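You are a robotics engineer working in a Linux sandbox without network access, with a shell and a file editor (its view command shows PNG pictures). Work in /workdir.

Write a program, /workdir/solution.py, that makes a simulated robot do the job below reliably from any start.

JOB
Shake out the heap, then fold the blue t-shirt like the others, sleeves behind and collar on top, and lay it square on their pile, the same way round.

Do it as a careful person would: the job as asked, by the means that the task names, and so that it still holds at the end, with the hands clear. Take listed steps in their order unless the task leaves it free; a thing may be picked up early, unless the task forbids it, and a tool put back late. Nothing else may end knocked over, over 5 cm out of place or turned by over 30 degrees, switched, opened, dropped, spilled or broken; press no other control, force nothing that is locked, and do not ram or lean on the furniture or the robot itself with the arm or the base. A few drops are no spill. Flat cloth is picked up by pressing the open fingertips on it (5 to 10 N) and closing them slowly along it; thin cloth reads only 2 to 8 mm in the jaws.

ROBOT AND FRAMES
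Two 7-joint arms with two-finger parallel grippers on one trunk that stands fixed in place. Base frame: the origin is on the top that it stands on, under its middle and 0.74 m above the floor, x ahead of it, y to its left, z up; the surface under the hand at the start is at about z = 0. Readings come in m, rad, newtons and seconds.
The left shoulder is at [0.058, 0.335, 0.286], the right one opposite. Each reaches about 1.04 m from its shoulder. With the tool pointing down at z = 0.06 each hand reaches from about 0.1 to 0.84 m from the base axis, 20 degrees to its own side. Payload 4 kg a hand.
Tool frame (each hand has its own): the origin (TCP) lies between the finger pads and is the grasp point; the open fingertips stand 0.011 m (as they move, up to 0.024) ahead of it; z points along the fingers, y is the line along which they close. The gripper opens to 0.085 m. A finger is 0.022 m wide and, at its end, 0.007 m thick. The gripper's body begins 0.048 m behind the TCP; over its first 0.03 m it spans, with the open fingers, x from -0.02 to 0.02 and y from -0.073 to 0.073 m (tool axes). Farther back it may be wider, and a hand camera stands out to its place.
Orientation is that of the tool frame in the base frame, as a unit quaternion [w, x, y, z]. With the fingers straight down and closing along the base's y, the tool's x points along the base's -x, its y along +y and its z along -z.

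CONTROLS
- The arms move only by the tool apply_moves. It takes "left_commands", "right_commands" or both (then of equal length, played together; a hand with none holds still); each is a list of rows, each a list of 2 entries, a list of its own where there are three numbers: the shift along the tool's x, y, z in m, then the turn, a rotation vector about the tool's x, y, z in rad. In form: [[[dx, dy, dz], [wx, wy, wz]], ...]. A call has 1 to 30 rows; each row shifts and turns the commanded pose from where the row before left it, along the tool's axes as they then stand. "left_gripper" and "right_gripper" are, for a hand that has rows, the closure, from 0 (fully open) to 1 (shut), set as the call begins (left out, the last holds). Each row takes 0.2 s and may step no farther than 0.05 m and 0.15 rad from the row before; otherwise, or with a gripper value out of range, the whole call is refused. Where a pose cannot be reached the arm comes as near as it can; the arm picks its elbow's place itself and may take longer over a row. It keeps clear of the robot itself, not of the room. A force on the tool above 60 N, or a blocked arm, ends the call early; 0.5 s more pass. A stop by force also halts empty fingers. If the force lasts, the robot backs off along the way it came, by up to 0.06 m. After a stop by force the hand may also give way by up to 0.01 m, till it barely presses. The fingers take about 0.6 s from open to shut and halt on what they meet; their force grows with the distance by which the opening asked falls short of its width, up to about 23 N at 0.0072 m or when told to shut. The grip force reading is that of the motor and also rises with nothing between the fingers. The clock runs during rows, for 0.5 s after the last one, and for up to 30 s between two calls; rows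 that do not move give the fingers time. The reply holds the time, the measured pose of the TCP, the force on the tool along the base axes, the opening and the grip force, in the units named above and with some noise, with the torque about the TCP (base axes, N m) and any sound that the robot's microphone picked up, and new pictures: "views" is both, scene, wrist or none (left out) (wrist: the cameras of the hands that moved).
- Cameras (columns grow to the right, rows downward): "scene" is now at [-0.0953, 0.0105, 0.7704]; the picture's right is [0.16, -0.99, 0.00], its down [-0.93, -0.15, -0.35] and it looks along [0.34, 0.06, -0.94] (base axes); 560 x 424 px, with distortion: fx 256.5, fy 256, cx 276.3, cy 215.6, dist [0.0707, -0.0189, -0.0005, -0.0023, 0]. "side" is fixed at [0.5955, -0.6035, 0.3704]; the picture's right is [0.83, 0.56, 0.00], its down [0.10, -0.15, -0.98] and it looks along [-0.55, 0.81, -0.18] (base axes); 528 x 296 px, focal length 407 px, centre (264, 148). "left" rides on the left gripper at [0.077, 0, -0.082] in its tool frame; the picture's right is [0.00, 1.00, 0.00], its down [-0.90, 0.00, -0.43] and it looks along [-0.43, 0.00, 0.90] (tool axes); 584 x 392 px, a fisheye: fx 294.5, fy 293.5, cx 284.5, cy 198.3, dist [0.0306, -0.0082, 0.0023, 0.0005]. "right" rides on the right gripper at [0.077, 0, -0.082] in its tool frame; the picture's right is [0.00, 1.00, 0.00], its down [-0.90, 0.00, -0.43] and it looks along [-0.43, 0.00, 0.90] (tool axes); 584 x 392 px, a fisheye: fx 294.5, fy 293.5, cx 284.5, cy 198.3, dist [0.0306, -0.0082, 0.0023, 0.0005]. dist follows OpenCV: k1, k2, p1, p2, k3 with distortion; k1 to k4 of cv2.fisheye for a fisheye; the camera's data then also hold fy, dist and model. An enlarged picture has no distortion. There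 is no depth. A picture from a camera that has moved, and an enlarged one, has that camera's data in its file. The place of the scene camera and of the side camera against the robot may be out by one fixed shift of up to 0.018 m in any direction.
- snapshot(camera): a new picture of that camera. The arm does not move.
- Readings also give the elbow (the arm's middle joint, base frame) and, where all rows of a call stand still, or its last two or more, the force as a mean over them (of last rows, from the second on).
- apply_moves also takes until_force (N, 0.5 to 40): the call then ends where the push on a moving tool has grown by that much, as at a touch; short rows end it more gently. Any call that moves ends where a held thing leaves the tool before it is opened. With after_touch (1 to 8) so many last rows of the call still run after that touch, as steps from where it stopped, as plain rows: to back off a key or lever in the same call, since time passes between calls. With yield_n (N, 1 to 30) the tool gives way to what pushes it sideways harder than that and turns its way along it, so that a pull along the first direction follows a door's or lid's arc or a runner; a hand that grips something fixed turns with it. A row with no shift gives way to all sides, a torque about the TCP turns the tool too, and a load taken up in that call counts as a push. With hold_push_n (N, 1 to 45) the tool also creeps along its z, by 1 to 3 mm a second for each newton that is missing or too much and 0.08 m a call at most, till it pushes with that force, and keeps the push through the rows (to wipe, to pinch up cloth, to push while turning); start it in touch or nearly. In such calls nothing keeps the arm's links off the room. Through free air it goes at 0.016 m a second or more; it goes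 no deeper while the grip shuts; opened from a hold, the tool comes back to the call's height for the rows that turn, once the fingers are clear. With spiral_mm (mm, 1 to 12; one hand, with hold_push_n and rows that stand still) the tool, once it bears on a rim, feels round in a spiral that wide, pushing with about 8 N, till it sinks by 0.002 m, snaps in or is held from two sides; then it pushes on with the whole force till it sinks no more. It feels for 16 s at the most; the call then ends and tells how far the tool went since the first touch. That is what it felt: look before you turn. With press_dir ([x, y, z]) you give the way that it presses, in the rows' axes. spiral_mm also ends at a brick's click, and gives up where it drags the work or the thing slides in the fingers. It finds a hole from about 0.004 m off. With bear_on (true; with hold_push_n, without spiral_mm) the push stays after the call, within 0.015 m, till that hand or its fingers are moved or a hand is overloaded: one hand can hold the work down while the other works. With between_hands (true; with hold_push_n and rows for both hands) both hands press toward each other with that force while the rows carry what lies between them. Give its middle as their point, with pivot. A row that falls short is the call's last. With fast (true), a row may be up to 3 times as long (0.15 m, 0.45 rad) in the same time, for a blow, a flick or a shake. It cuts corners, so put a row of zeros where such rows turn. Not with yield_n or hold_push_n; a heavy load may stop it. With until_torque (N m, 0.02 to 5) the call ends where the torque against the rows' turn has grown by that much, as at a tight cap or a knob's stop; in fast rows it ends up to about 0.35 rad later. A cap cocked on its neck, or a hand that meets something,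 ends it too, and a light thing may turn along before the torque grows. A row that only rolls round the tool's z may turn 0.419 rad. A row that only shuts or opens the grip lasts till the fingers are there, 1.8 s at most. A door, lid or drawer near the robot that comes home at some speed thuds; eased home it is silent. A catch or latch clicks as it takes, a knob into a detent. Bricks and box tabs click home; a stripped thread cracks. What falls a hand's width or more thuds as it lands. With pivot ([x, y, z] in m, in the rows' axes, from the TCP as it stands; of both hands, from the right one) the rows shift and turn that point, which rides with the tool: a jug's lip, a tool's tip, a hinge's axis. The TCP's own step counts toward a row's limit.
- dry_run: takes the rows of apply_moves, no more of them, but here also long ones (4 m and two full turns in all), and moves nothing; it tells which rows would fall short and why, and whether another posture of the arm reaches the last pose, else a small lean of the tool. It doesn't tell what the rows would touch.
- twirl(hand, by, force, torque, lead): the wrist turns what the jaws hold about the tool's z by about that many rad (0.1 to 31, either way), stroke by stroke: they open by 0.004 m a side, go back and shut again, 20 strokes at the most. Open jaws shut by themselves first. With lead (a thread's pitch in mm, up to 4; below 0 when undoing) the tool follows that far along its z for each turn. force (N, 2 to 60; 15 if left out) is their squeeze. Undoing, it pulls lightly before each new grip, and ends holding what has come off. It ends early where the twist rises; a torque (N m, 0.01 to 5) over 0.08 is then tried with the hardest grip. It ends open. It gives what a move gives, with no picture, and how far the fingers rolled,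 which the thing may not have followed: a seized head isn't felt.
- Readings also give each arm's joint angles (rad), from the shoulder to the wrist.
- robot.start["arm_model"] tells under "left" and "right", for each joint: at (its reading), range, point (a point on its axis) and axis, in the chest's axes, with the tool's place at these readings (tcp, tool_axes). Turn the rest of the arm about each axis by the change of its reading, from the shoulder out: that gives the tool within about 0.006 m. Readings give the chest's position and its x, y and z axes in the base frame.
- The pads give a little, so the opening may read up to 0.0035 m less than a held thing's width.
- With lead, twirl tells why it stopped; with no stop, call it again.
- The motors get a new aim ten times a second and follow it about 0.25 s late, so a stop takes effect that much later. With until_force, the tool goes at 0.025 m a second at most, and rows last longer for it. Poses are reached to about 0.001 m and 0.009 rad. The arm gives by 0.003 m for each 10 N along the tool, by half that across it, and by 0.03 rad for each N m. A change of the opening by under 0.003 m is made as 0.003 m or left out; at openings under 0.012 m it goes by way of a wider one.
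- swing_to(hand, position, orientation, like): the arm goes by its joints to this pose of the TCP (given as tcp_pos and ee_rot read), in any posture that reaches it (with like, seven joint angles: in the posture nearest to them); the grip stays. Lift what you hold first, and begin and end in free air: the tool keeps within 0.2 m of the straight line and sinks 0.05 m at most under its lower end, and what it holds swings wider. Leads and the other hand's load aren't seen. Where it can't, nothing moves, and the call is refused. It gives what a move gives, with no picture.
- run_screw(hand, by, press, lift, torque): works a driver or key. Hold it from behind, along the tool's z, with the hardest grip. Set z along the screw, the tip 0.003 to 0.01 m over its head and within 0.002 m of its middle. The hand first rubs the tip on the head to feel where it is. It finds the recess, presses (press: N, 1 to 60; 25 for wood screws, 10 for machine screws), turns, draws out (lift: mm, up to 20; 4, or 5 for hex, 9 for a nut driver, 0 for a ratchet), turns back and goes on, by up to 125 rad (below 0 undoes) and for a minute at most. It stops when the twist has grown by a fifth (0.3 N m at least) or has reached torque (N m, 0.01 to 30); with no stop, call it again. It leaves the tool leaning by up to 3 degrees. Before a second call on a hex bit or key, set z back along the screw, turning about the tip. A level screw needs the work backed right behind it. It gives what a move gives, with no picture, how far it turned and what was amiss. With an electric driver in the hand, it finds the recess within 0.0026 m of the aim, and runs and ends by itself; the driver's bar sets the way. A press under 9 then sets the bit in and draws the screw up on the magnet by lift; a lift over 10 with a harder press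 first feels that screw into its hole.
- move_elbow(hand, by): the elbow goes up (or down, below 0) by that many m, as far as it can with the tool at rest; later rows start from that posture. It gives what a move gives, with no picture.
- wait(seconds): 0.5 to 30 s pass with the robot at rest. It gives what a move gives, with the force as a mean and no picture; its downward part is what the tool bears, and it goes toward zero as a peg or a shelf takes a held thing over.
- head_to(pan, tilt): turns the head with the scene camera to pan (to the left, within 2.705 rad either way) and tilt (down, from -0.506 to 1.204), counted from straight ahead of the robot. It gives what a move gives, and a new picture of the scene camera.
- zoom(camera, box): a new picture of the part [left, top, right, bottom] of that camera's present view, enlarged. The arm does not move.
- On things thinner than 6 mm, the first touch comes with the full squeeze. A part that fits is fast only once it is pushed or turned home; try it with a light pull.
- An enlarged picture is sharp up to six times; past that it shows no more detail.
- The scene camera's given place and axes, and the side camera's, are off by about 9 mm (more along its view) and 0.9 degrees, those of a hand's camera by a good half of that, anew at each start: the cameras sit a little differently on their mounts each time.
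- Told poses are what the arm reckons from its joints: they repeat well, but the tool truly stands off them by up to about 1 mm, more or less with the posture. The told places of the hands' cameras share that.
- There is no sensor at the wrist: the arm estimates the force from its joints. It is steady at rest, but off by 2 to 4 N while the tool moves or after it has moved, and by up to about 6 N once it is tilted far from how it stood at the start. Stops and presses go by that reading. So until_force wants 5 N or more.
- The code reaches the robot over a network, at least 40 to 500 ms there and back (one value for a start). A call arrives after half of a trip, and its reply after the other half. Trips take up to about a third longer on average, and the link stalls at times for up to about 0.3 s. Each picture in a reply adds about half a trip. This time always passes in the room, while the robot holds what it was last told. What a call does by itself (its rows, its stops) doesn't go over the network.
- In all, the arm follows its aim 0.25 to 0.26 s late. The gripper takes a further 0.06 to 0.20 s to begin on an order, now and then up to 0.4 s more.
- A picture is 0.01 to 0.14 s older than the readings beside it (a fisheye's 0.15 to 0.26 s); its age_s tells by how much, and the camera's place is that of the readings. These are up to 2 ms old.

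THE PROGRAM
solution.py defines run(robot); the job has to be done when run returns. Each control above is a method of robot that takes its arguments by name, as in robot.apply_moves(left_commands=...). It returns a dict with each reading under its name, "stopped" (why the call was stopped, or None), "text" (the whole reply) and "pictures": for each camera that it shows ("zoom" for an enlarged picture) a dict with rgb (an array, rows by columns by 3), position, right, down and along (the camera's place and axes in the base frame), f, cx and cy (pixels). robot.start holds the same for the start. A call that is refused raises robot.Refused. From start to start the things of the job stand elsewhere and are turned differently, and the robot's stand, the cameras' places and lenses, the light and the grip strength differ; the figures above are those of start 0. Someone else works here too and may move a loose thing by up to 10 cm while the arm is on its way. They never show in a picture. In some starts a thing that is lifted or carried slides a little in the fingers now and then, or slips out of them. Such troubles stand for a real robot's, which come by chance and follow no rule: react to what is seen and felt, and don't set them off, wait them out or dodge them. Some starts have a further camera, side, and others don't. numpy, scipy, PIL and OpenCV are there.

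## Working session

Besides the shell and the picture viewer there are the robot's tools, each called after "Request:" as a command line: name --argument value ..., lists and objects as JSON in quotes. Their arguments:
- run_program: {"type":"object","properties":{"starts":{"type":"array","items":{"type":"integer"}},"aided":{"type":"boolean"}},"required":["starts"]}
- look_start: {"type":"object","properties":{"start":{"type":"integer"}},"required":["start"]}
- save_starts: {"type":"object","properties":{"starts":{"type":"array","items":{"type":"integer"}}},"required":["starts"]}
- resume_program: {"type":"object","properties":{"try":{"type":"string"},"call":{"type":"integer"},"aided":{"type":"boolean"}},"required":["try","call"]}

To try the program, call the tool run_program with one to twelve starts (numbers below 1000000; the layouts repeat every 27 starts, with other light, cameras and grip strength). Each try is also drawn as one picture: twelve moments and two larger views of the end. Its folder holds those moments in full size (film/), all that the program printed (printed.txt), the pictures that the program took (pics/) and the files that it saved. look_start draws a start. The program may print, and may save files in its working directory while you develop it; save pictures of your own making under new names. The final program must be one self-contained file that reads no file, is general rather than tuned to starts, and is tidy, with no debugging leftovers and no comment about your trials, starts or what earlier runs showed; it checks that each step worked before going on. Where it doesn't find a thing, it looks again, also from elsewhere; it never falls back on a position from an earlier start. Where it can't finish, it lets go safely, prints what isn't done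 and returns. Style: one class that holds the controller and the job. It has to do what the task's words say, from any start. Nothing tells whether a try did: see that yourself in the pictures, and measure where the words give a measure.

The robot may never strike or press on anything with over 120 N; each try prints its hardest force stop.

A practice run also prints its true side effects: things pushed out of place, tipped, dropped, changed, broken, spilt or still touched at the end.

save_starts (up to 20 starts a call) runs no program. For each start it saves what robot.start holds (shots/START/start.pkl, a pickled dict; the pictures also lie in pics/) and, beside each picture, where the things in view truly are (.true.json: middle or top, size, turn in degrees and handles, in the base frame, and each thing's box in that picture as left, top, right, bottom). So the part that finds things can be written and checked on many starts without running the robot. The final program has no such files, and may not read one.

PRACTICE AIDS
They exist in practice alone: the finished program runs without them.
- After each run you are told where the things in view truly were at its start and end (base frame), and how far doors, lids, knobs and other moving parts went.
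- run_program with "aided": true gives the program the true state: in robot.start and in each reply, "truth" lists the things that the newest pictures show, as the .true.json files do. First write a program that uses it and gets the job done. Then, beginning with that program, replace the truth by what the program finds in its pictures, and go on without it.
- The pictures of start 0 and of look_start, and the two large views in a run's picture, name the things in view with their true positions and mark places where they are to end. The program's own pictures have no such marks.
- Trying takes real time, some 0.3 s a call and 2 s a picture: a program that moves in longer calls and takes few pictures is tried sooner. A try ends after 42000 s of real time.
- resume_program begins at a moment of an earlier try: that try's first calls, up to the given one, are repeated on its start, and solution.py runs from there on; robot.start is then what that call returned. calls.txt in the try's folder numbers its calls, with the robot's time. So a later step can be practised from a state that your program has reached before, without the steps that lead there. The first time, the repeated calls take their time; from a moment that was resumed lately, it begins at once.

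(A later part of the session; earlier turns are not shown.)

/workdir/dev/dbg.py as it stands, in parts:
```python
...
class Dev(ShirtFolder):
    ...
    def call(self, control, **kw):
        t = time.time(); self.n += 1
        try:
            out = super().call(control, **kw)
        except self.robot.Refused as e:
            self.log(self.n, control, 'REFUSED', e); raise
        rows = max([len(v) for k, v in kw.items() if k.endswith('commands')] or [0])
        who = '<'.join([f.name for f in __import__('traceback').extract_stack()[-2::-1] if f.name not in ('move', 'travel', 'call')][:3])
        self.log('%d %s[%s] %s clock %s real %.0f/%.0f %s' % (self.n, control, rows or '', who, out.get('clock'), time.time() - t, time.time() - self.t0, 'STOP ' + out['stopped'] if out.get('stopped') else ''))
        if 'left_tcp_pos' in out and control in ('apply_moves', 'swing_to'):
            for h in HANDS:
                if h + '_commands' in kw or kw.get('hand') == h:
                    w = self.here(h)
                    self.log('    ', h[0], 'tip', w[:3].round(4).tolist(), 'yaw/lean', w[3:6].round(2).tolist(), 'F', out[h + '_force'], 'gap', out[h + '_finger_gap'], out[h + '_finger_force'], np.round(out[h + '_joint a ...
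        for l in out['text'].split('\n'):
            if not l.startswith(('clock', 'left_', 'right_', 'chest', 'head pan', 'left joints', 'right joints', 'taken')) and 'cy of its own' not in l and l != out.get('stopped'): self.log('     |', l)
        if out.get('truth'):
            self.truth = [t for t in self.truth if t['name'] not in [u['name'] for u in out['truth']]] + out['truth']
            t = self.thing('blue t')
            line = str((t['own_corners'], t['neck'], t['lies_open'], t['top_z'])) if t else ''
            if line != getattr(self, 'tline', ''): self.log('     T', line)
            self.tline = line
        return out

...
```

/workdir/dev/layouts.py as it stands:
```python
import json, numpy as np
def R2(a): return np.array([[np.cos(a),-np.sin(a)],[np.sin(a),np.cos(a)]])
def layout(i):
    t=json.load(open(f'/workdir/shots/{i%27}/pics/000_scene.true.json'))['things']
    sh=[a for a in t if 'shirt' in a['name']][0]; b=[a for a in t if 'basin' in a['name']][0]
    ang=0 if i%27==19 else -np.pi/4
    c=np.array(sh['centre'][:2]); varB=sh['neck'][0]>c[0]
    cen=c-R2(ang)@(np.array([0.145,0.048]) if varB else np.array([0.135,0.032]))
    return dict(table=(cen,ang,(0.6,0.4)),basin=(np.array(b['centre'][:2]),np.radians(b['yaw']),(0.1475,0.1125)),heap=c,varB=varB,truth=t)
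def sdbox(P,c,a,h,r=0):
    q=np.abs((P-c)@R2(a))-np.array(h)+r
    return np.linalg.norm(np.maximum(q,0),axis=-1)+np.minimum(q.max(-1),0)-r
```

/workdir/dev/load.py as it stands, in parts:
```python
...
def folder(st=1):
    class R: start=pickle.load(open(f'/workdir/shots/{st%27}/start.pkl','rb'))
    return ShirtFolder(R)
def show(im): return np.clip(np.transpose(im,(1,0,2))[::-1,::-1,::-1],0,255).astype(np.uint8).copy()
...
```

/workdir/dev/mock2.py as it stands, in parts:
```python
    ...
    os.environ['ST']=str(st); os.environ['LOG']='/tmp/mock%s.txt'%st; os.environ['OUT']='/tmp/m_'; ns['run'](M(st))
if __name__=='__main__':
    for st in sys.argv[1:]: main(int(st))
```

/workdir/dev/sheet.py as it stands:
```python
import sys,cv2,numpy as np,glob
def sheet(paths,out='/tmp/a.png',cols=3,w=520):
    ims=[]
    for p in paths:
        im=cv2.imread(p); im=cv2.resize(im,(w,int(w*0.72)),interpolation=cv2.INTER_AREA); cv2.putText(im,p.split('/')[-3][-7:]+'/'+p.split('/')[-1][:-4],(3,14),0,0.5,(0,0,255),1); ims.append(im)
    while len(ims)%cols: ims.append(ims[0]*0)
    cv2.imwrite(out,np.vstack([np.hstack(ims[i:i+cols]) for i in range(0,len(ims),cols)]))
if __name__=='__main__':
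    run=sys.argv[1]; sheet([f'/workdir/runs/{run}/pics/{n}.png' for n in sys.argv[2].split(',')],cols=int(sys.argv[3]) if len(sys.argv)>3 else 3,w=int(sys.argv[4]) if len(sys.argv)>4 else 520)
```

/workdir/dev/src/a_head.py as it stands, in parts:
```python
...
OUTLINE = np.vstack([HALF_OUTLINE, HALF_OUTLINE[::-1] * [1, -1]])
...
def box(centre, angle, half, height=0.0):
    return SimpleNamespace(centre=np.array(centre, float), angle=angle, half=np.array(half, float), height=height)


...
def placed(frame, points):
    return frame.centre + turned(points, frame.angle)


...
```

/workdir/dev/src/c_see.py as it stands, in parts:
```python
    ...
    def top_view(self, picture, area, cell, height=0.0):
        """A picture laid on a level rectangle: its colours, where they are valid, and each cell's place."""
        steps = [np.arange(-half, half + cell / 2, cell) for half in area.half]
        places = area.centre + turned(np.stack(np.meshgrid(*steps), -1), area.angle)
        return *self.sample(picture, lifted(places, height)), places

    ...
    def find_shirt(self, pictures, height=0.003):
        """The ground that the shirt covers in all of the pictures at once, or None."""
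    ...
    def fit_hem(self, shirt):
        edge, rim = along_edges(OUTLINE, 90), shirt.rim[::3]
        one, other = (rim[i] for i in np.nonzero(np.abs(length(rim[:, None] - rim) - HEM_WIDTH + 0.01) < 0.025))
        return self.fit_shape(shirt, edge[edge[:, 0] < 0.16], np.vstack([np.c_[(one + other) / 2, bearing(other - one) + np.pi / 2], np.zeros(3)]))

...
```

View /tmp/a.png

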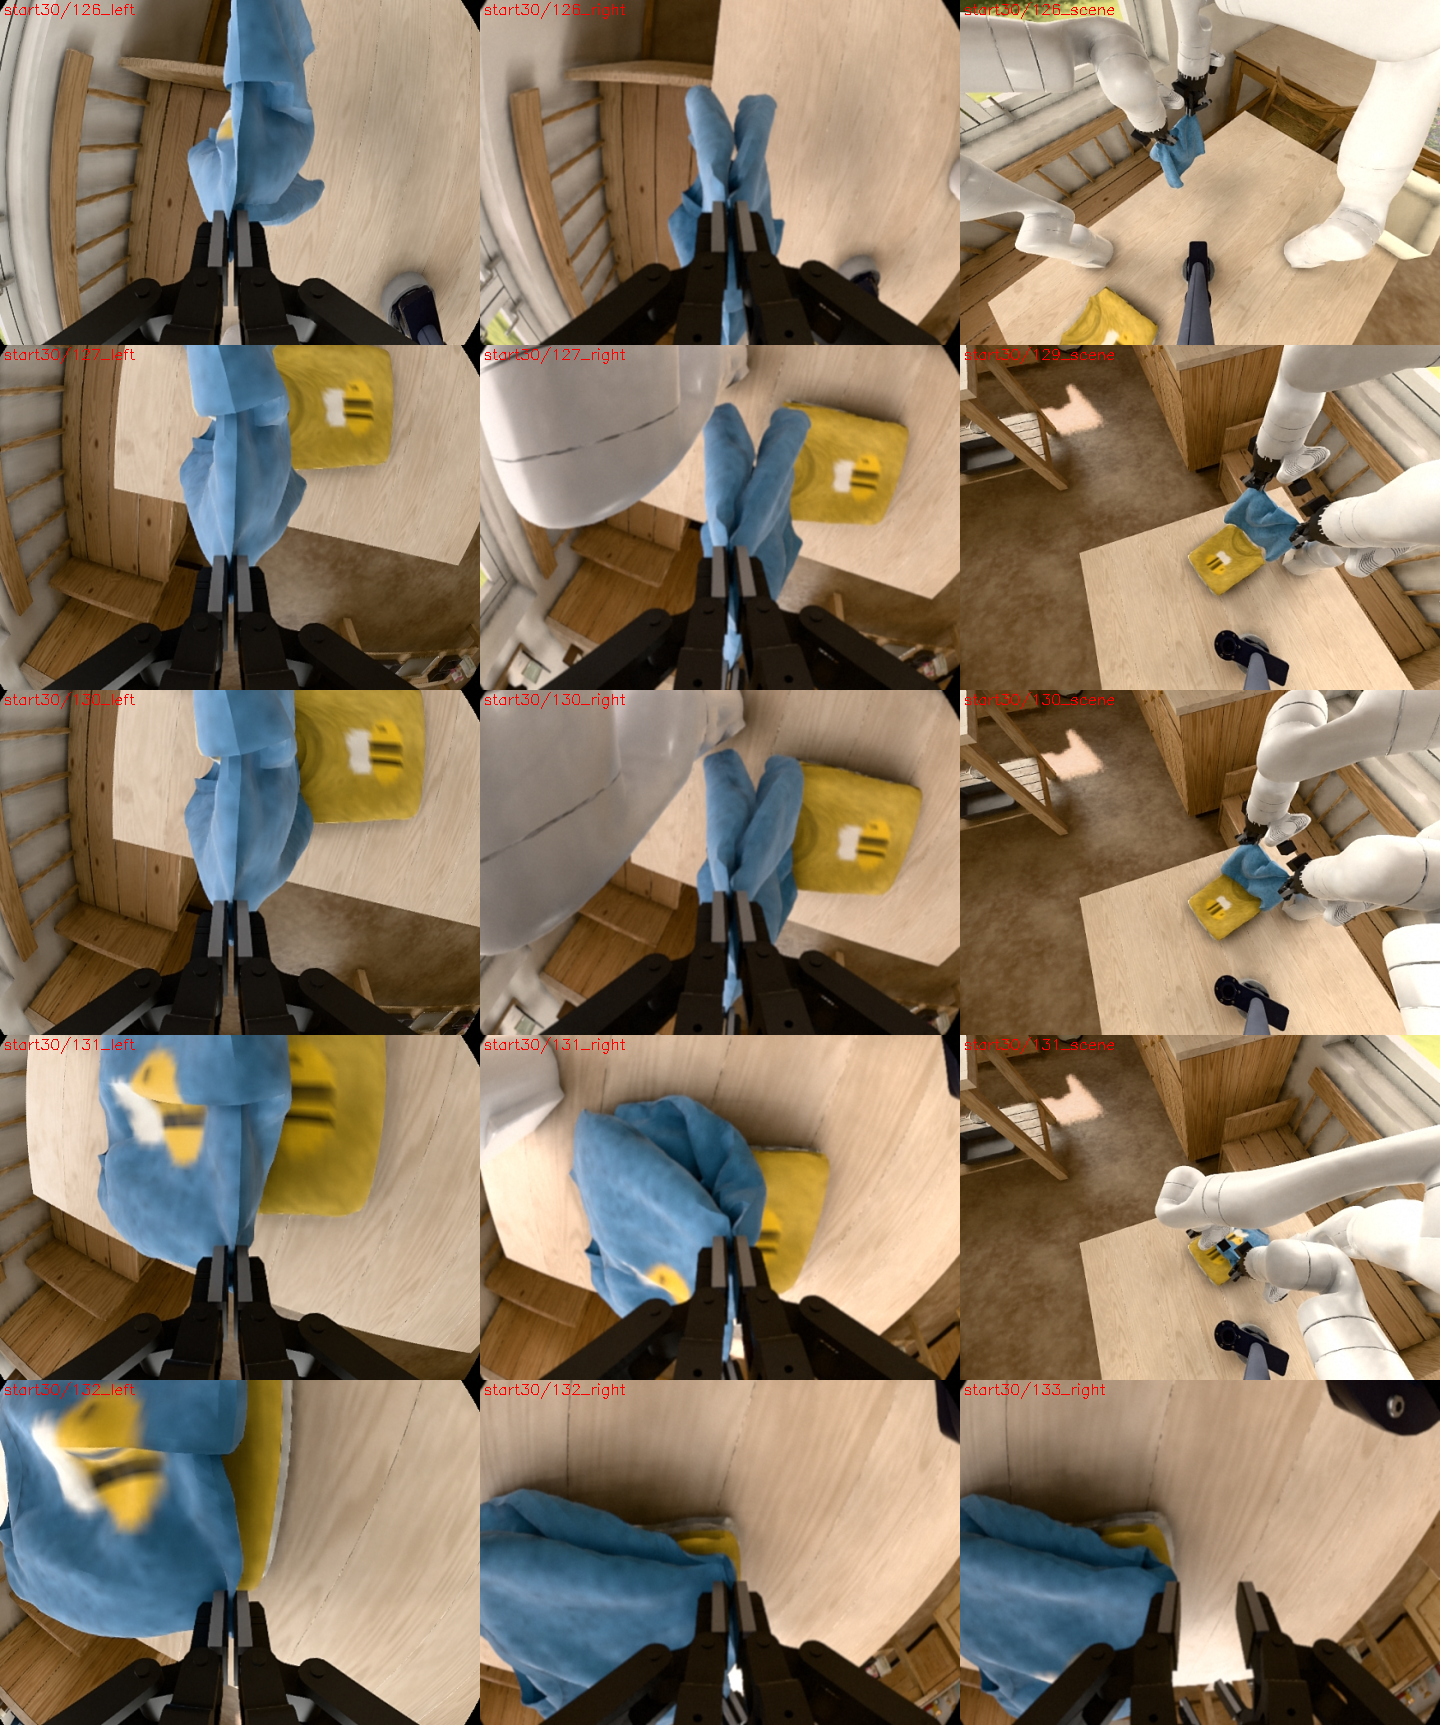

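View /workdir/runs/010_start43/film.png

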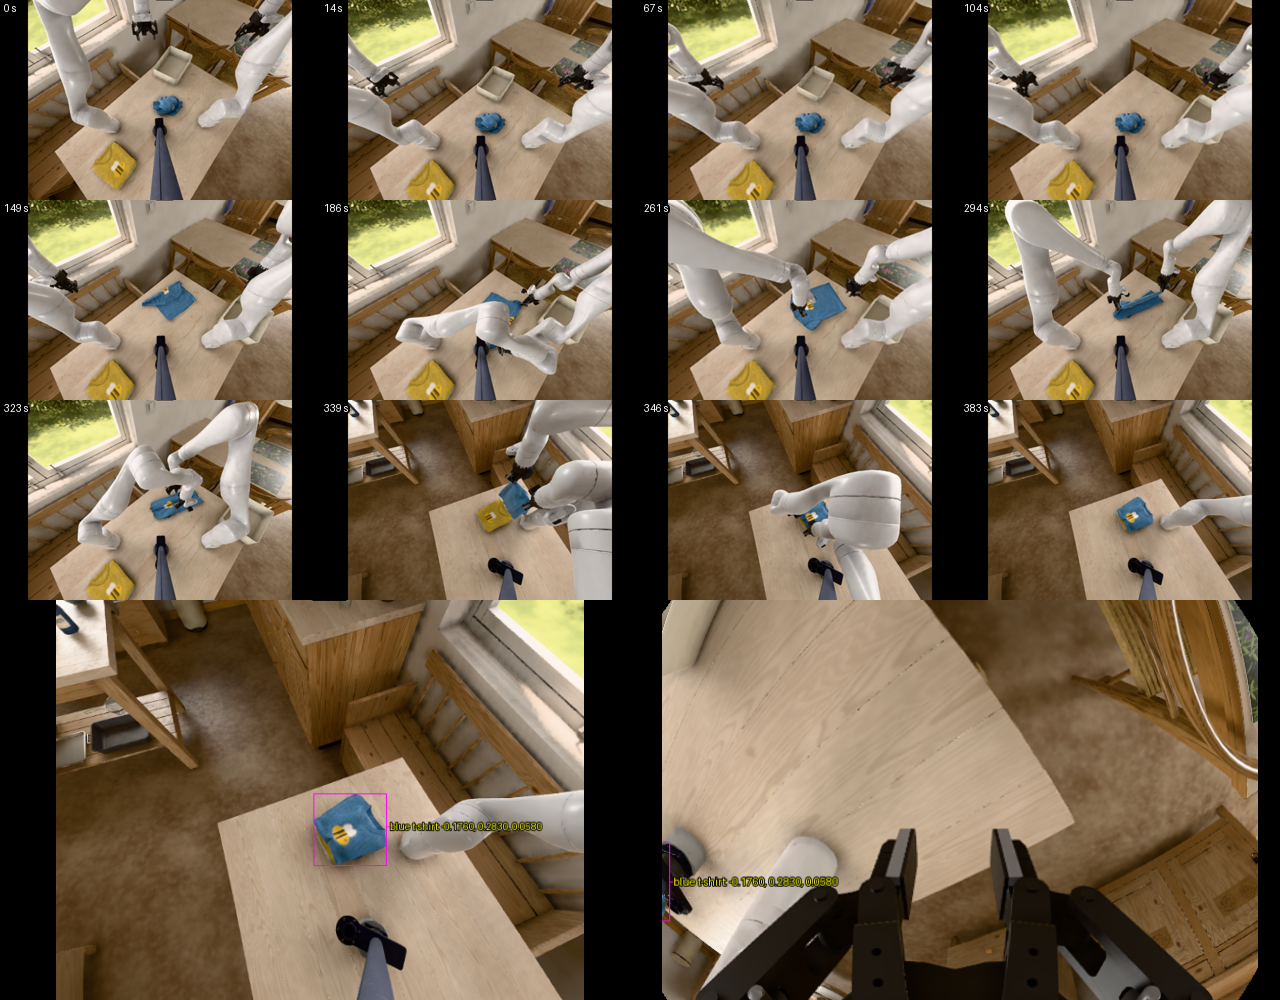

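```bash
cd /workdir/runs; for s in 35 34; do awk '/LOOK 2/{p=1} /LOOK 3/{p=0} p' 010_start$s/log.txt | cut -c1-200 | grep -vE "swing_to" | tail -52 | cut -c1-150; echo; done; ls 010_start35/pics | grep png | tr '\n' ' ' | cut -c1-1200; echo;  ls 010_start34/pics | grep png | tr '\n' ' ' | cut -c1-1200
```

```text
  PLAN cost 5 strain 0.1 handicap 0 hang_up of 6 0.7s {'smooth': 4}
     l tip [0.33, 0.5397, 0.2297] yaw/lean [4.56, 0.01, -0.03] F [-0.2, -0.3, 1.1] gap 0.0205 0.1 [-0.3, 0.1, 0.3, 1.9, -0.0, 1.1, -0.7]
     r tip [0.33, -0.5401, 0.2304] yaw/lean [2.61, 0.13, -0.01] F [0.6, 0.4, 1.0] gap 0.02 0.1 [-0.3, 0.2, 0.3, 1.8, -0.0, 1.2, 0.1]
58 apply_moves[15] follow<follow<set_out clock 182.5 real 10/1436 
     l tip [0.4491, 0.2307, 0.1487] yaw/lean [3.68, -0.03, 0.05] F [0.3, -0.5, 0.8] gap 0.0265 0.1 [0.2, 0.4, -0.1, 1.9, -0.0, 0.8, -0.7]
     r tip [0.632, -0.0664, 0.151] yaw/lean [3.68, -0.09, -0.07] F [0.0, 0.0, 1.5] gap 0.026 0.0 [0.4, 0.8, -0.1, 1.1, 0.0, 1.1, 0.1]
59 apply_moves[3] follow<follow<pinch clock 183.8 real 4/1441 
     l tip [0.4528, 0.2316, 0.0403] yaw/lean [3.68, 0.05, 0.03] F [-0.3, -0.6, -0.6] gap 0.0265 0.1 [0.2, 0.6, -0.0, 1.9, -0.0, 0.7, -0.7]
     r tip [0.631, -0.0657, 0.0407] yaw/lean [3.69, -0.01, -0.02] F [-0.9, 1.1, 2.2] gap 0.026 0.1 [0.4, 1.0, -0.1, 1.1, 0.0, 1.1, 0.1]
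60 apply_moves[2] follow<follow<pinch clock 184.9 real 14/1455 
     l tip [0.4517, 0.2301, 0.0078] yaw/lean [3.68, 0.06, 0.03] F [-0.7, -0.7, 0.6] gap 0.0265 0.1 [0.2, 0.7, -0.0, 1.9, -0.0, 0.6, -0.7]
     r tip [0.6319, -0.0672, 0.0087] yaw/lean [3.68, 0.0, 0.01] F [-1.1, 0.8, 2.3] gap 0.026 0.4 [0.4, 1.0, -0.0, 1.1, 0.0, 1.0, 0.1]
     T ([[0.425, -0.185, 0.004], [0.246, 0.054, 0.002], [0.405, 0.263, 0.009], [0.607, -0.076, 0.002]], [0.412, 0.018, 0.007], 0.62, 0.031)
61 apply_moves[3] pinch<hang_up<shake_by_hem clock 186.2 real 38/1493 
     l tip [0.4513, 0.2301, 0.0027] yaw/lean [3.68, 0.06, 0.03] F [-0.5, -1.2, 4.3] gap 0.0269 0.4 [0.2, 0.7, -0.0, 1.9, -0.0, 0.6, -0.7]
     r tip [0.632, -0.0671, 0.0073] yaw/lean [3.69, 0.0, 0.0] F [-0.5, -0.3, 6.5] gap 0.0265 0.4 [0.4, 1.0, -0.0, 1.1, 0.0, 1.0, 0.1]
62 apply_moves[1] pinch<hang_up<shake_by_hem clock 191.9 real 209/1703 
     l tip [0.4516, 0.2302, 0.0029] yaw/lean [3.68, 0.06, 0.03] F [-1.4, 0.8, 7.3] gap 0.0069 3.4 [0.2, 0.7, -0.0, 1.9, -0.0, 0.6, -0.7]
     r tip [0.632, -0.0652, 0.0071] yaw/lean [3.69, 0.0, 0.0] F [-1.2, 1.0, 7.2] gap 0.0037 25.6 [0.4, 1.0, -0.0, 1.1, 0.0, 1.0, 0.1]
     T ([[0.425, -0.187, 0.004], [0.248, 0.053, 0.002], [0.413, 0.26, 0.009], [0.611, -0.082, 0.002]], [0.417, 0.016, 0.007], 0.62, 0.032)
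63 apply_moves[14] follow<follow<hang_up clock 196.1 real 153/1856 
     l tip [0.3816, 0.1531, 0.467] yaw/lean [3.15, -0.15, 0.19] F [0.5, -1.8, -1.6] gap 0.0028 24.7 [0.2, -0.0, -0.2, 1.3, -0.1, 1.6, -0.4]
     r tip [0.3846, -0.1952, 0.4694] yaw/lean [3.17, -0.03, -0.15] F [1.3, -0.2, 2.1] gap 0.0032 25.7 [0.3, 0.1, 0.0, 1.2, -0.1, 1.8, -0.3]
     T ([[0.394, -0.185, 0.206], [0.387, 0.117, 0.193], [0.409, 0.177, 0.414], [0.386, -0.217, 0.429]], [0.339, -0.025, 0.319], 0.19, 0.48)
64 apply_moves[8] hang_up<shake_by_hem<trial clock 198.2 real 94/1950 STOP stopped in row 4 (right hand): the force on the tool changed by as much as 
     l tip [0.3808, 0.1761, 0.4667] yaw/lean [3.15, -0.15, 0.2] F [-0.1, -4.9, -1.4] gap 0.0028 24.4 [0.2, -0.0, -0.1, 1.3, -0.2, 1.6, -0.3]
     r tip [0.384, -0.2175, 0.4693] yaw/lean [3.17, -0.03, -0.16] F [-0.5, 4.4, 1.0] gap 0.0032 25.1 [0.2, 0.0, 0.0, 1.2, -0.2, 1.8, -0.2]
     T ([[0.392, -0.174, 0.22], [0.378, 0.117, 0.215], [0.387, 0.198, 0.401], [0.383, -0.237, 0.417]], [0.348, -0.026, 0.339], 0.17, 0.48)
65 apply_moves[8] hang_up<shake_by_hem<trial clock 200.5 real 85/2034 
     l tip [0.3816, 0.1713, 0.4668] yaw/lean [3.15, -0.15, 0.2] F [0.5, -3.1, -0.3] gap 0.0028 24.3 [0.2, -0.0, -0.1, 1.3, -0.1, 1.6, -0.4]
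     r tip [0.3841, -0.2127, 0.4693] yaw/lean [3.17, -0.03, -0.15] F [-1.0, 2.8, 1.4] gap 0.0032 25.5 [0.2, 0.0, 0.0, 1.2, -0.1, 1.8, -0.2]
     T ([[0.398, -0.173, 0.215], [0.408, 0.12, 0.211], [0.376, 0.203, 0.4], [0.38, -0.244, 0.401]], [0.333, -0.029, 0.334], 0.25, 0.48)
66 snapshot[] picture<print_shows<shake_by_hem clock None real 5/2040 
     T ([[0.422, -0.18, 0.217], [0.384, 0.114, 0.209], [0.378, 0.202, 0.4], [0.386, -0.236, 0.399]], [0.347, -0.029, 0.33], 0.22, 0.48)
  PLAN cost 33 strain 2.9 handicap -24 lay_out of 5 2.1s {'rlean': '8@7', 'smooth': 18}
67 apply_moves[30] follow<follow<lay_out clock 209.4 real 261/2303 
     l tip [0.1176, -0.0691, 0.0243] yaw/lean [4.05, -0.27, -0.44] F [3.4, -3.6, 0.3] gap 0.0028 24.4 [1.5, 0.9, -0.3, 1.5, 0.5, 1.3, -2.8]
     r tip [0.4188, -0.307, 0.0231] yaw/lean [4.06, -0.12, -0.4] F [-2.2, 0.1, 2.0] gap 0.0032 25.3 [-0.7, 0.7, -0.5, 2.2, -0.4, 0.3, 1.5]
     T ([[0.542, -0.088, 0.002], [0.302, 0.096, 0.009], [0.12, -0.01, 0.002], [0.473, -0.292, 0.013]], [0.329, -0.114, 0.002], 0.65, 0.035)
68 apply_moves[1] follow<follow<lay_out clock 210.5 real 35/2338 
     l tip [0.1038, -0.0871, 0.0123] yaw/lean [4.04, -0.36, -0.45] F [3.9, -3.6, -1.2] gap 0.0028 24.7 [1.6, 1.0, -0.2, 1.4, 0.4, 1.3, -2.9]
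     r tip [0.4054, -0.3244, 0.0121] yaw/lean [4.07, -0.14, -0.43] F [-0.7, 2.4, 1.2] gap 0.0032 26.1 [-0.8, 0.8, -0.6, 2.3, -0.3, 0.3, 1.6]
     T ([[0.531, -0.102, 0.002], [0.288, 0.081, 0.009], [0.108, -0.023, 0.002], [0.463, -0.304, 0.014]], [0.317, -0.126, 0.003], 0.65, 0.027)
69 apply_moves[5] follow<follow<let_go clock 213.5 real 51/2389 
     l tip [0.0805, -0.1122, 0.0249] yaw/lean [4.04, -0.34, -0.41] F [0.9, -0.7, 0.8] gap 0.0196 0.0 [1.7, 1.0, -0.1, 1.3, 0.4, 1.3, -2.8]
     r tip [0.3883, -0.3474, 0.0263] yaw/lean [4.07, -0.15, -0.4] F [0.5, 0.6, 2.4] gap 0.0205 0.1 [-0.9, 0.7, -0.5, 2.3, -0.3, 0.3, 1.7]
     T ([[0.531, -0.102, 0.002], [0.286, 0.079, 0.009], [0.111, -0.027, 0.002], [0.459, -0.303, 0.014]], [0.318, -0.125, 0.002], 0.67, 0.029)
70 apply_moves[24] follow<follow<let_go clock 219.2 real 13/2402 
     l tip [0.3274, 0.5404, 0.2301] yaw/lean [6.15, 0.02, -0.1] F [0.8, -1.1, 0.4] gap 0.0196 0.1 [0.0, 0.1, 0.6, 1.9, 0.0, 1.1, -2.4]
     r tip [0.3299, -0.5395, 0.2299] yaw/lean [3.5, -0.06, 0.03] F [-0.2, 0.8, 2.2] gap 0.0205 0.2 [-0.8, 0.1, -0.2, 1.9, -0.0, 1.0, 1.0]
71 snapshot[] picture<turn_head<look clock None real 2/2404 
72 zoom[] enlarged<look<look clock None real 2/2407 

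     r tip [0.3298, -0.5399, 0.2298] yaw/lean [3.06, -0.01, 0.07] F [-0.8, -1.5, -0.6] gap 0.0195 0.1 [-0.3, 0.1, 0.4, 1.9, 0.0, 1.1, 0.6]
58 apply_moves[18] follow<follow<set_out clock 174.4 real 13/1590 
     l tip [0.1994, -0.0822, 0.1498] yaw/lean [0.72, 0.01, 0.09] F [0.0, 0.0, 0.7] gap 0.026 0.1 [1.1, 0.4, -0.1, 1.8, -0.0, 0.8, 1.2]
     r tip [0.377, -0.2864, 0.1496] yaw/lean [3.84, -0.04, 0.03] F [0.0, 0.9, 0.0] gap 0.0255 0.0 [0.2, 0.2, -0.0, 2.1, 0.0, 0.8, 0.5]
59 apply_moves[3] follow<follow<pinch clock 176.5 real 8/1598 
     l tip [0.1991, -0.0826, 0.0404] yaw/lean [0.71, 0.01, 0.01] F [0.0, 0.4, 1.4] gap 0.026 0.1 [1.2, 0.6, -0.0, 1.9, 0.0, 0.6, 1.2]
     r tip [0.376, -0.2868, 0.0399] yaw/lean [3.86, 0.06, 0.05] F [-2.0, -1.6, 1.5] gap 0.0255 0.1 [0.2, 0.5, -0.0, 2.2, 0.1, 0.5, 0.4]
60 apply_moves[2] follow<follow<pinch clock 177.5 real 11/1609 
     l tip [0.2005, -0.0829, 0.0074] yaw/lean [0.71, 0.01, 0.01] F [0.9, 0.6, 2.3] gap 0.026 0.0 [1.2, 0.7, -0.0, 1.9, 0.0, 0.5, 1.2]
     r tip [0.3763, -0.2869, 0.0079] yaw/lean [3.86, 0.07, 0.06] F [-1.7, -1.5, 1.3] gap 0.026 0.0 [0.2, 0.6, -0.0, 2.2, 0.1, 0.4, 0.4]
     T ([[0.367, -0.313, 0.005], [0.167, -0.082, 0.002], [0.325, 0.144, 0.012], [0.538, -0.186, 0.004]], [0.337, -0.104, 0.006], 0.61, 0.035)
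61 apply_moves[3] pinch<hang_up<shake_by_hem clock 178.7 real 27/1636 
     l tip [0.2005, -0.083, 0.0038] yaw/lean [0.71, 0.01, 0.01] F [1.0, 0.7, 2.5] gap 0.026 0.1 [1.2, 0.7, -0.0, 1.9, 0.0, 0.5, 1.2]
     r tip [0.3766, -0.287, 0.0045] yaw/lean [3.86, 0.07, 0.06] F [-1.5, -0.5, 1.8] gap 0.026 0.1 [0.2, 0.6, -0.0, 2.2, 0.1, 0.4, 0.4]
     T ([[0.368, -0.314, 0.007], [0.167, -0.082, 0.002], [0.325, 0.144, 0.012], [0.538, -0.186, 0.004]], [0.337, -0.104, 0.006], 0.61, 0.035)
62 apply_moves[1] pinch<hang_up<shake_by_hem clock 180.2 real 39/1675 
     l tip [0.201, -0.0835, 0.0026] yaw/lean [0.71, 0.0, 0.01] F [1.4, 0.8, 8.2] gap 0.0029 14.4 [1.2, 0.7, -0.0, 1.9, 0.0, 0.5, 1.2]
     r tip [0.3763, -0.2876, 0.0033] yaw/lean [3.86, 0.06, 0.06] F [-0.1, -0.5, 7.1] gap 0.0023 20.2 [0.2, 0.6, -0.0, 2.2, 0.1, 0.4, 0.4]
     T ([[0.36, -0.303, 0.012], [0.175, -0.089, 0.004], [0.325, 0.143, 0.012], [0.536, -0.187, 0.004]], [0.335, -0.105, 0.006], 0.59, 0.035)
63 apply_moves[12] follow<follow<hang_up clock 183.9 real 91/1766 
     l tip [0.3328, 0.0031, 0.4663] yaw/lean [0.07, -0.23, 0.2] F [-0.8, 0.1, 1.2] gap 0.0029 13.9 [0.8, 0.1, -0.2, 1.3, 0.1, 1.5, 2.1]
     r tip [0.3355, -0.2659, 0.4669] yaw/lean [3.19, -0.16, -0.2] F [-0.1, -2.3, 0.2] gap 0.0023 19.2 [0.1, -0.2, 0.0, 1.5, -0.2, 1.7, -0.0]
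     T ([[0.309, -0.268, 0.464], [0.311, 0.014, 0.456], [0.313, 0.021, 0.139], [0.393, -0.339, 0.167]], [0.353, -0.133, 0.082], 0.17, 0.478)
64 apply_moves[12] hang_up<shake_by_hem<trial clock 185.1 real 34/1800 STOP stopped in row 2 (right hand): the force on the tool changed by as much as
     l tip [0.3324, 0.0077, 0.4663] yaw/lean [0.07, -0.23, 0.2] F [-0.7, -0.5, 1.2] gap 0.0029 14.3 [0.8, 0.0, -0.2, 1.3, 0.1, 1.5, 2.1]
     r tip [0.3355, -0.2704, 0.4672] yaw/lean [3.19, -0.16, -0.2] F [-0.2, -1.1, 0.9] gap 0.0023 19.7 [0.0, -0.2, 0.1, 1.5, -0.2, 1.7, 0.0]
     T ([[0.309, -0.273, 0.464], [0.31, 0.019, 0.456], [0.326, 0.03, 0.138], [0.376, -0.345, 0.167]], [0.348, -0.134, 0.083], 0.17, 0.478)
65 apply_moves[8] hang_up<shake_by_hem<trial clock 188.0 real 101/1901 
     l tip [0.3333, 0.0017, 0.4669] yaw/lean [0.07, -0.23, 0.2] F [-0.2, -0.8, 1.7] gap 0.0029 14.5 [0.7, 0.1, -0.2, 1.3, 0.1, 1.5, 2.1]
     r tip [0.3358, -0.2647, 0.4672] yaw/lean [3.19, -0.16, -0.19] F [0.6, -1.8, 0.7] gap 0.0023 19.1 [0.1, -0.2, 0.0, 1.5, -0.2, 1.7, -0.0]
     T ([[0.309, -0.267, 0.464], [0.311, 0.013, 0.456], [0.323, 0.028, 0.136], [0.388, -0.318, 0.14]], [0.354, -0.117, 0.068], 0.16, 0.479)
66 snapshot[] picture<print_shows<shake_by_hem clock None real 5/1906 
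     T ([[0.309, -0.267, 0.464], [0.311, 0.013, 0.456], [0.314, 0.03, 0.138], [0.381, -0.316, 0.139]], [0.346, -0.117, 0.068], 0.15, 0.479)
  PLAN cost 83 strain 17.3 handicap 3 lay_out of 5 2.0s {'llean': '51@7', 'lyaw': '5@3', 'lroll': '5@7', 'smooth': 15}
67 apply_moves[30] follow<follow<lay_out clock 196.7 real 217/2125 
     l tip [0.5331, -0.2814, 0.0227] yaw/lean [-1.0, -0.39, -0.02] F [-0.5, 1.4, 1.0] gap 0.0023 14.0 [1.0, 1.3, -0.3, 0.5, 0.6, 1.2, 2.9]
     r tip [0.2882, -0.3819, 0.0229] yaw/lean [2.0, 0.3, -0.51] F [-2.0, -0.8, 0.1] gap 0.0023 19.3 [-0.7, 0.8, -0.2, 2.1, -0.2, 0.9, -0.4]
     T ([[0.275, -0.363, 0.033], [0.535, -0.253, 0.022], [0.463, 0.026, 0.017], [0.17, -0.152, 0.001]], [0.289, 0.029, 0.002], 0.81, 0.044)
68 apply_moves[1] follow<follow<lay_out clock 197.6 real 28/2153 
     l tip [0.5417, -0.3024, 0.0127] yaw/lean [-1.01, -0.44, 0.01] F [-0.4, 0.5, 2.4] gap 0.0023 13.7 [1.0, 1.3, -0.2, 0.5, 0.7, 1.2, 2.9]
     r tip [0.2965, -0.4019, 0.0119] yaw/lean [2.0, 0.29, -0.57] F [-3.4, -1.4, 1.0] gap 0.0023 19.6 [-0.8, 0.8, -0.2, 2.0, -0.2, 1.0, -0.4]
     T ([[0.283, -0.384, 0.023], [0.543, -0.274, 0.012], [0.473, 0.007, 0.017], [0.179, -0.17, 0.001]], [0.298, 0.011, 0.002], 0.81, 0.034)
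69 apply_moves[5] follow<follow<let_go clock 199.5 real 51/2204 
     l tip [0.5544, -0.3286, 0.0142] yaw/lean [-1.0, -0.47, 0.08] F [-0.9, 0.8, 2.6] gap 0.0195 0.2 [1.0, 1.4, -0.2, 0.4, 0.7, 1.1, 2.9]
     r tip [0.3087, -0.4313, 0.016] yaw/lean [2.0, 0.25, -0.56] F [-2.8, -1.8, -1.0] gap 0.0203 0.0 [-0.8, 0.8, -0.2, 1.9, -0.2, 1.0, -0.3]
     T ([[0.291, -0.385, 0.031], [0.527, -0.305, 0.034], [0.474, 0.006, 0.017], [0.179, -0.17, 0.001]], [0.3, 0.011, 0.002], 0.82, 0.034)
70 apply_moves[30] follow<follow<let_go clock 206.1 real 36/2240 
     l tip [0.3309, 0.541, 0.2285] yaw/lean [1.15, 0.16, -0.04] F [1.9, -0.4, 0.1] gap 0.0195 0.2 [-0.5, 0.2, 0.1, 1.8, 0.1, 1.2, 2.5]
     r tip [0.3305, -0.5403, 0.2303] yaw/lean [1.79, -0.04, -0.02] F [-2.1, -0.1, -0.5] gap 0.0203 0.1 [-0.7, 0.1, -0.0, 1.9, -0.0, 1.1, -0.6]
     T ([[0.291, -0.385, 0.031], [0.528, -0.304, 0.034], [0.474, 0.006, 0.017], [0.179, -0.17, 0.001]], [0.3, 0.011, 0.002], 0.82, 0.034)
71 snapshot[] picture<turn_head<look clock None real 2/2242 
72 zoom[] enlarged<look<look clock None real 2/2244 

000_left.png 000_right.png 000_scene.png 000_side.png 006_scene.png 007_scene.png 008_scene.png 009_scene.png 010_zoom.png 011_scene.png 012_scene.png 013_zoom.png 020_left.png 022_right.png 026_left.png 027_right.png 029_scene.png 039_scene.png 040_zoom.png 047_left.png 048_right.png 051_scene.png 057_scene.png 066_left.png 066_right.png 066_scene.png 069_scene.png 070_zoom.png 075_scene.png 083_scene.png 084_left.png 084_right.png 084_scene.png 085_left.png 085_right.png 085_scene.png 088_scene.png 089_zoom.png 093_scene.png 100_scene.png 101_left.png 101_right.png 101_scene.png 102_left.png 102_right.png 102_scene.png 105_scene.png 106_zoom.png 111_scene.png 115_left.png 115_right.png 115_scene.png 116_left.png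 116_right.png 116_scene.png 117_left.png 117_right.png 119_scene.png 120_zoom.png 124_scene.png 128_left.png 128_right.png 128_scene.png 129_left.png 129_right.png 129_scene.png 130_left.png 130_right.png 132_scene.png 133_zoom.png 138_scene.png 142_left.png 142_right.png 142_scene.png 143_left.png 143_right.png 143_scene.png 144_left.png 144_right.png 144_scene.png 145_scene.png 146_scene.png 147_left.png 147_right.png 147_scene.png 148_left.png 148_right.png 148_scene.p

000_left.png 000_right.png 000_scene.png 000_side.png 006_scene.png 007_scene.png 008_scene.png 009_scene.png 010_zoom.png 011_scene.png 012_scene.png 013_zoom.png 021_left.png 022_right.png 026_left.png 027_right.png 029_scene.png 039_scene.png 040_zoom.png 047_left.png 048_right.png 051_scene.png 057_scene.png 066_left.png 066_right.png 066_scene.png 069_scene.png 070_zoom.png 076_scene.png 084_scene.png 085_left.png 085_right.png 085_scene.png 086_left.png 086_right.png 086_scene.png 089_scene.png 090_zoom.png 095_scene.png 099_left.png 099_right.png 099_scene.png 100_left.png 100_right.png 100_scene.png 101_left.png 101_right.png 103_scene.png 104_zoom.png 108_scene.png 112_left.png 112_right.png 112_scene.png 113_left.png 113_right.png 113_scene.png 114_left.png 114_right.png 116_scene.png 117_zoom.png 
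```

```bash
cd /workdir/dev; grep -h -E "HEM" /workdir/runs/010_start{35,43,34,30}/log.txt | cut -c1-150; cat > t_hem.py <<'E'
from load import *
def look(run,st,k):
    f=folder(st); d=pickle.load(open(f'/workdir/runs/{run}_start{st}/look{k:02d}.pkl','rb'))
    f.mount,f.table,f.pile,f.basin=d['mount'],d['table'],d['pile'],d['basin']
    sh=f.find_shirt([d['picture']]); sh.picture=d['picture']; sh.truth=next(t for t in d['truth'] if 'blue' in t['name']); return f,sh
def view(f,sh,cell=0.0013,half=0.28,h=0.004):
    c=(sh.rim.min(0)+sh.rim.max(0))/2; col,s,pl=f.top_view(sh.picture,box(c,0,(half,half)),cell,h); im=show(col*s[...,None]+128*~s[...,None])
    px=lambda p:np.round(((c+half-np.asarray(p)[...,:2])/cell)[...,::-1]).astype(np.int32)
    return im,px
if __name__=='__main__':
    ims=[]
    for st,k in ((35,2),(43,2),(34,2),(35,3),(43,3),(34,3)):
        f,sh=look('010',st,k); m,fr=f.fit_hem(sh); im,px=view(f,sh)
        cv2.polylines(im,[px(sh.rim)],True,(0,255,0),1); cv2.polylines(im,[px(placed(fr,OUTLINE))],True,(0,0,255),1)
        for p in sh.truth['own_corners'][:2]: cv2.circle(im,px(p).tolist(),4,(255,0,255),-1)
        cv2.putText(im,'%d %.4f'%(st,m),(3,14),0,0.5,(0,0,255),1); ims.append(im)
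    cv2.imwrite('/tmp/a.png',np.vstack([np.hstack(ims[:3]),np.hstack(ims[3:])]))
E
python3 t_hem.py
```

```text
  HEM 0.0282 namespace(centre=array([ 0.10058702, -0.02407255]), angle=np.float64(-0.589811135247583), half=array([0., 0.]), height=0.0)
  HEM 0.0050 namespace(centre=array([0.55350228, 0.07727456]), angle=np.float64(-2.5400637827008943), half=array([0., 0.]), height=0.0)
  HEM 0.0027 namespace(centre=array([ 0.41374374, -0.01068378]), angle=np.float64(-2.205042361109859), half=array([0., 0.]), height=0.0)
  HEM 0.0209 namespace(centre=array([ 0.13548408, -0.00321308]), angle=np.float64(-0.2924167211744164), half=array([0., 0.]), height=0.0)
  HEM 0.0048 namespace(centre=array([ 0.51226209, -0.04065566]), angle=np.float64(-2.5219627067212613), half=array([0., 0.]), height=0.0)
  HEM 0.0032 namespace(centre=array([ 0.35961196, -0.01532861]), angle=np.float64(-2.253593061724212), half=array([0., 0.]), height=0.0)
  HEM 0.0400 namespace(centre=array([0., 0.]), angle=np.float64(0.0), half=array([0., 0.]), height=0.0)
  HEM 0.0039 namespace(centre=array([ 0.26817178, -0.20564687]), angle=np.float64(0.7324994822945987), half=array([0., 0.]), height=0.0)
  HEM 0.0213 namespace(centre=array([ 0.13891698, -0.10021219]), angle=np.float64(0.08635316858973408), half=array([0., 0.]), height=0.0)
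  HEM 0.0029 namespace(centre=array([ 0.22227777, -0.14440965]), angle=np.float64(0.6597963439725643), half=array([0., 0.]), height=0.0)
```

View /tmp/a.png

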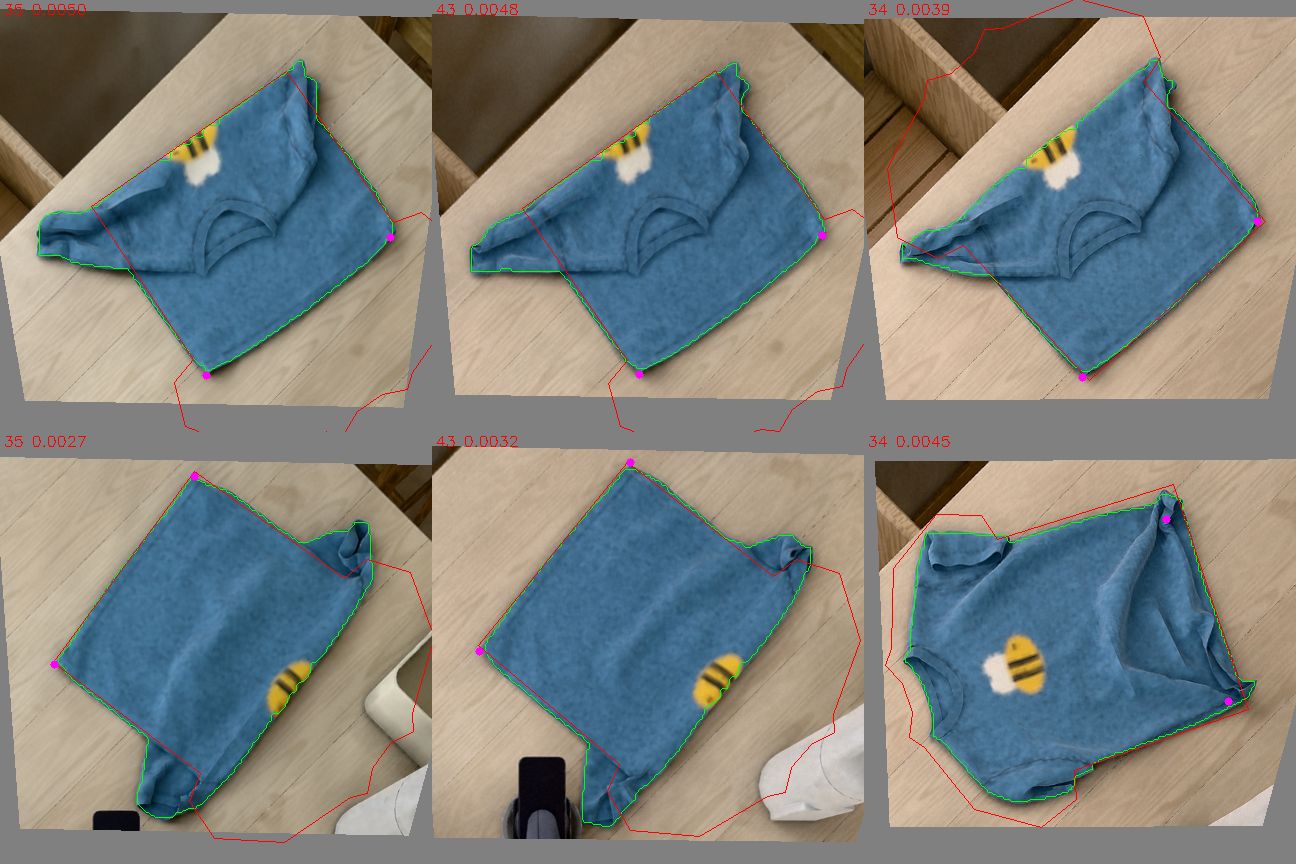

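```bash
cd /workdir/runs; for s in 35 43 30 34; do echo $s; grep -A3 -E "apply_moves.* pinch<(hang_up<shake_by_hem|tuck|stack)" 010_start$s/log.txt | grep -E "apply_moves|tip" | awk '/apply_moves/{printf "\n%s %s %s ",$1,$2,$3} /tip/{printf " | z %s F %s gap %s %s",$5,$13,$15,$16}' | grep pinch; done | cut -c1-200; cd ../dev; python3 - <<'E'
from sheet import *
sheet([f'/workdir/runs/010_start{s}/pics/{n}.png' for s,N in ((34,'084_scene,085_left,085_right,086_left'),(35,'100_scene,101_left,101_right,102_left')) for n in N.split(',')],cols=4,w=400)
E
```

```text
35
61 apply_moves[3] pinch<hang_up<shake_by_hem  | z 0.0027] F 4.3] gap 0.0269 0.4 | z 0.0073] F 6.5] gap 0.0265 0.4
62 apply_moves[1] pinch<hang_up<shake_by_hem  | z 0.0029] F 7.3] gap 0.0069 3.4 | z 0.0071] F 7.2] gap 0.0037 25.6
78 apply_moves[3] pinch<hang_up<shake_by_hem  | z 0.0016] F 3.4] gap 0.0255 0.1 | z 0.004] F 1.9] gap 0.0265 0.0
79 apply_moves[1] pinch<hang_up<shake_by_hem  | z 0.0016] F 6.7] gap 0.0023 20.3 | z 0.0029] F 7.0] gap 0.0037 26.0
95 apply_moves[3] pinch<tuck<trial  | z 0.0014] F 2.0] gap 0.0361 0.5 | z 0.0051] F 3.5] gap 0.0363 0.0
96 apply_moves[4] pinch<tuck<trial  | z 0.0025] F 9.4] gap 0.006 2.6 | z 0.0029] F 4.8] gap 0.0039 7.7
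108 apply_moves[3] pinch<tuck<trial  | z 0.0009] F 2.8] gap 0.0361 0.2 | z 0.0039] F 2.0] gap 0.0368 0.1
109 apply_moves[3] pinch<tuck<trial  | z 0.0018] F 5.6] gap 0.0032 17.9 | z 0.0025] F 6.7] gap 0.0037 14.4
121 apply_moves[3] pinch<stack<trial  | z 0.0033] F 0.6] gap 0.04 0.1 | z 0.0038] F 0.1] gap 0.0405 0.1
122 apply_moves[4] pinch<stack<trial  | z 0.0035] F 8.3] gap 0.0044 8.8 | z 0.0041] F 9.5] gap 0.0071 11.1
43
61 apply_moves[3] pinch<hang_up<shake_by_hem  | z 0.0036] F 9.6] gap 0.0269 1.3 | z 0.0073] F 5.4] gap 0.0264 0.1
62 apply_moves[1] pinch<hang_up<shake_by_hem  | z 0.0042] F 6.1] gap 0.0032 33.2 | z 0.0075] F 8.7] gap 0.0032 41.2
78 apply_moves[3] pinch<hang_up<shake_by_hem  | z 0.0026] F 1.0] gap 0.0259 0.0 | z 0.0024] F 7.0] gap 0.0259 1.0
79 apply_moves[1] pinch<hang_up<shake_by_hem  | z 0.0024] F 5.4] gap 0.0019 40.4 | z 0.0029] F 5.8] gap 0.0035 41.3
95 apply_moves[3] pinch<tuck<trial  | z 0.0025] F 9.0] gap 0.0259 0.9 | z 0.0027] F 5.2] gap 0.0264 0.2
96 apply_moves[3] pinch<tuck<trial  | z 0.0026] F 8.3] gap 0.0051 3.5 | z 0.0028] F 5.3] gap 0.0032 41.0
108 apply_moves[3] pinch<tuck<trial  | z 0.0026] F 4.2] gap 0.0264 0.0 | z 0.0026] F 2.4] gap 0.0259 0.1
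109 apply_moves[3] pinch<tuck<trial  | z 0.0026] F 8.2] gap 0.004 9.0 | z 0.0024] F 7.5] gap 0.0019 35.6
121 apply_moves[3] pinch<stack<trial  | z 0.0031] F 0.3] gap 0.0552 0.2 | z 0.0066] F 1.5] gap 0.0552 0.0
122 apply_moves[5] pinch<stack<trial  | z 0.0039] F 5.5] gap 0.0072 8.3 | z 0.0027] F 9.8] gap 0.004 13.8
30
61 apply_moves[3] pinch<hang_up<shake_by_hem  | z 0.005] F 2.0] gap 0.0259 0.1 | z 0.0039] F 2.6] gap 0.0255 0.1
62 apply_moves[1] pinch<hang_up<shake_by_hem  | z 0.0029] F 8.3] gap 0.0037 35.0 | z 0.0032] F 7.9] gap 0.0022 34.1
78 apply_moves[3] pinch<tuck<trial  | z 0.0046] F 1.9] gap 0.0263 0.1 | z 0.0059] F 3.4] gap 0.0263 0.2
79 apply_moves[3] pinch<tuck<trial  | z 0.0027] F 5.7] gap 0.0022 8.9 | z 0.0055] F 4.5] gap 0.0033 33.4
91 apply_moves[3] pinch<tuck<trial  | z 0.0033] F 2.0] gap 0.0263 0.0 | z 0.0055] F 5.2] gap 0.0263 0.6
92 apply_moves[3] pinch<tuck<trial  | z 0.0027] F 5.3] gap 0.0033 34.9 | z 0.0058] F 2.9] gap 0.0019 35.7
104 apply_moves[3] pinch<stack<trial  | z 0.0065] F 2.6] gap 0.04 0.0 | z 0.0061] F 0.7] gap 0.04 0.0
105 apply_moves[4] pinch<stack<trial  | z 0.0037] F 4.6] gap 0.0022 7.7 | z 0.0042] F 8.9] gap 0.0044 9.0
34
61 apply_moves[3] pinch<hang_up<shake_by_hem  | z 0.0038] F 2.5] gap 0.026 0.1 | z 0.0045] F 1.8] gap 0.026 0.1
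62 apply_moves[1] pinch<hang_up<shake_by_hem  | z 0.0026] F 8.2] gap 0.0029 14.4 | z 0.0033] F 7.1] gap 0.0023 20.2
78 apply_moves[3] pinch<tuck<trial  | z 0.0038] F 2.8] gap 0.0255 0.1 | z 0.0042] F 2.6] gap 0.0265 0.5
79 apply_moves[3] pinch<tuck<trial  | z 0.0028] F 5.5] gap 0.0047 3.0 | z 0.0041] F 6.4] gap 0.0036 6.3
91 apply_moves[3] pinch<tuck<trial  | z 0.0043] F 2.3] gap 0.0265 0.0 | z 0.0055] F 5.4] gap 0.0265 0.6
92 apply_moves[3] pinch<tuck<trial  | z 0.0027] F 5.2] gap 0.0021 14.1 | z 0.0052] F 5.3] gap 0.0029 14.2
```

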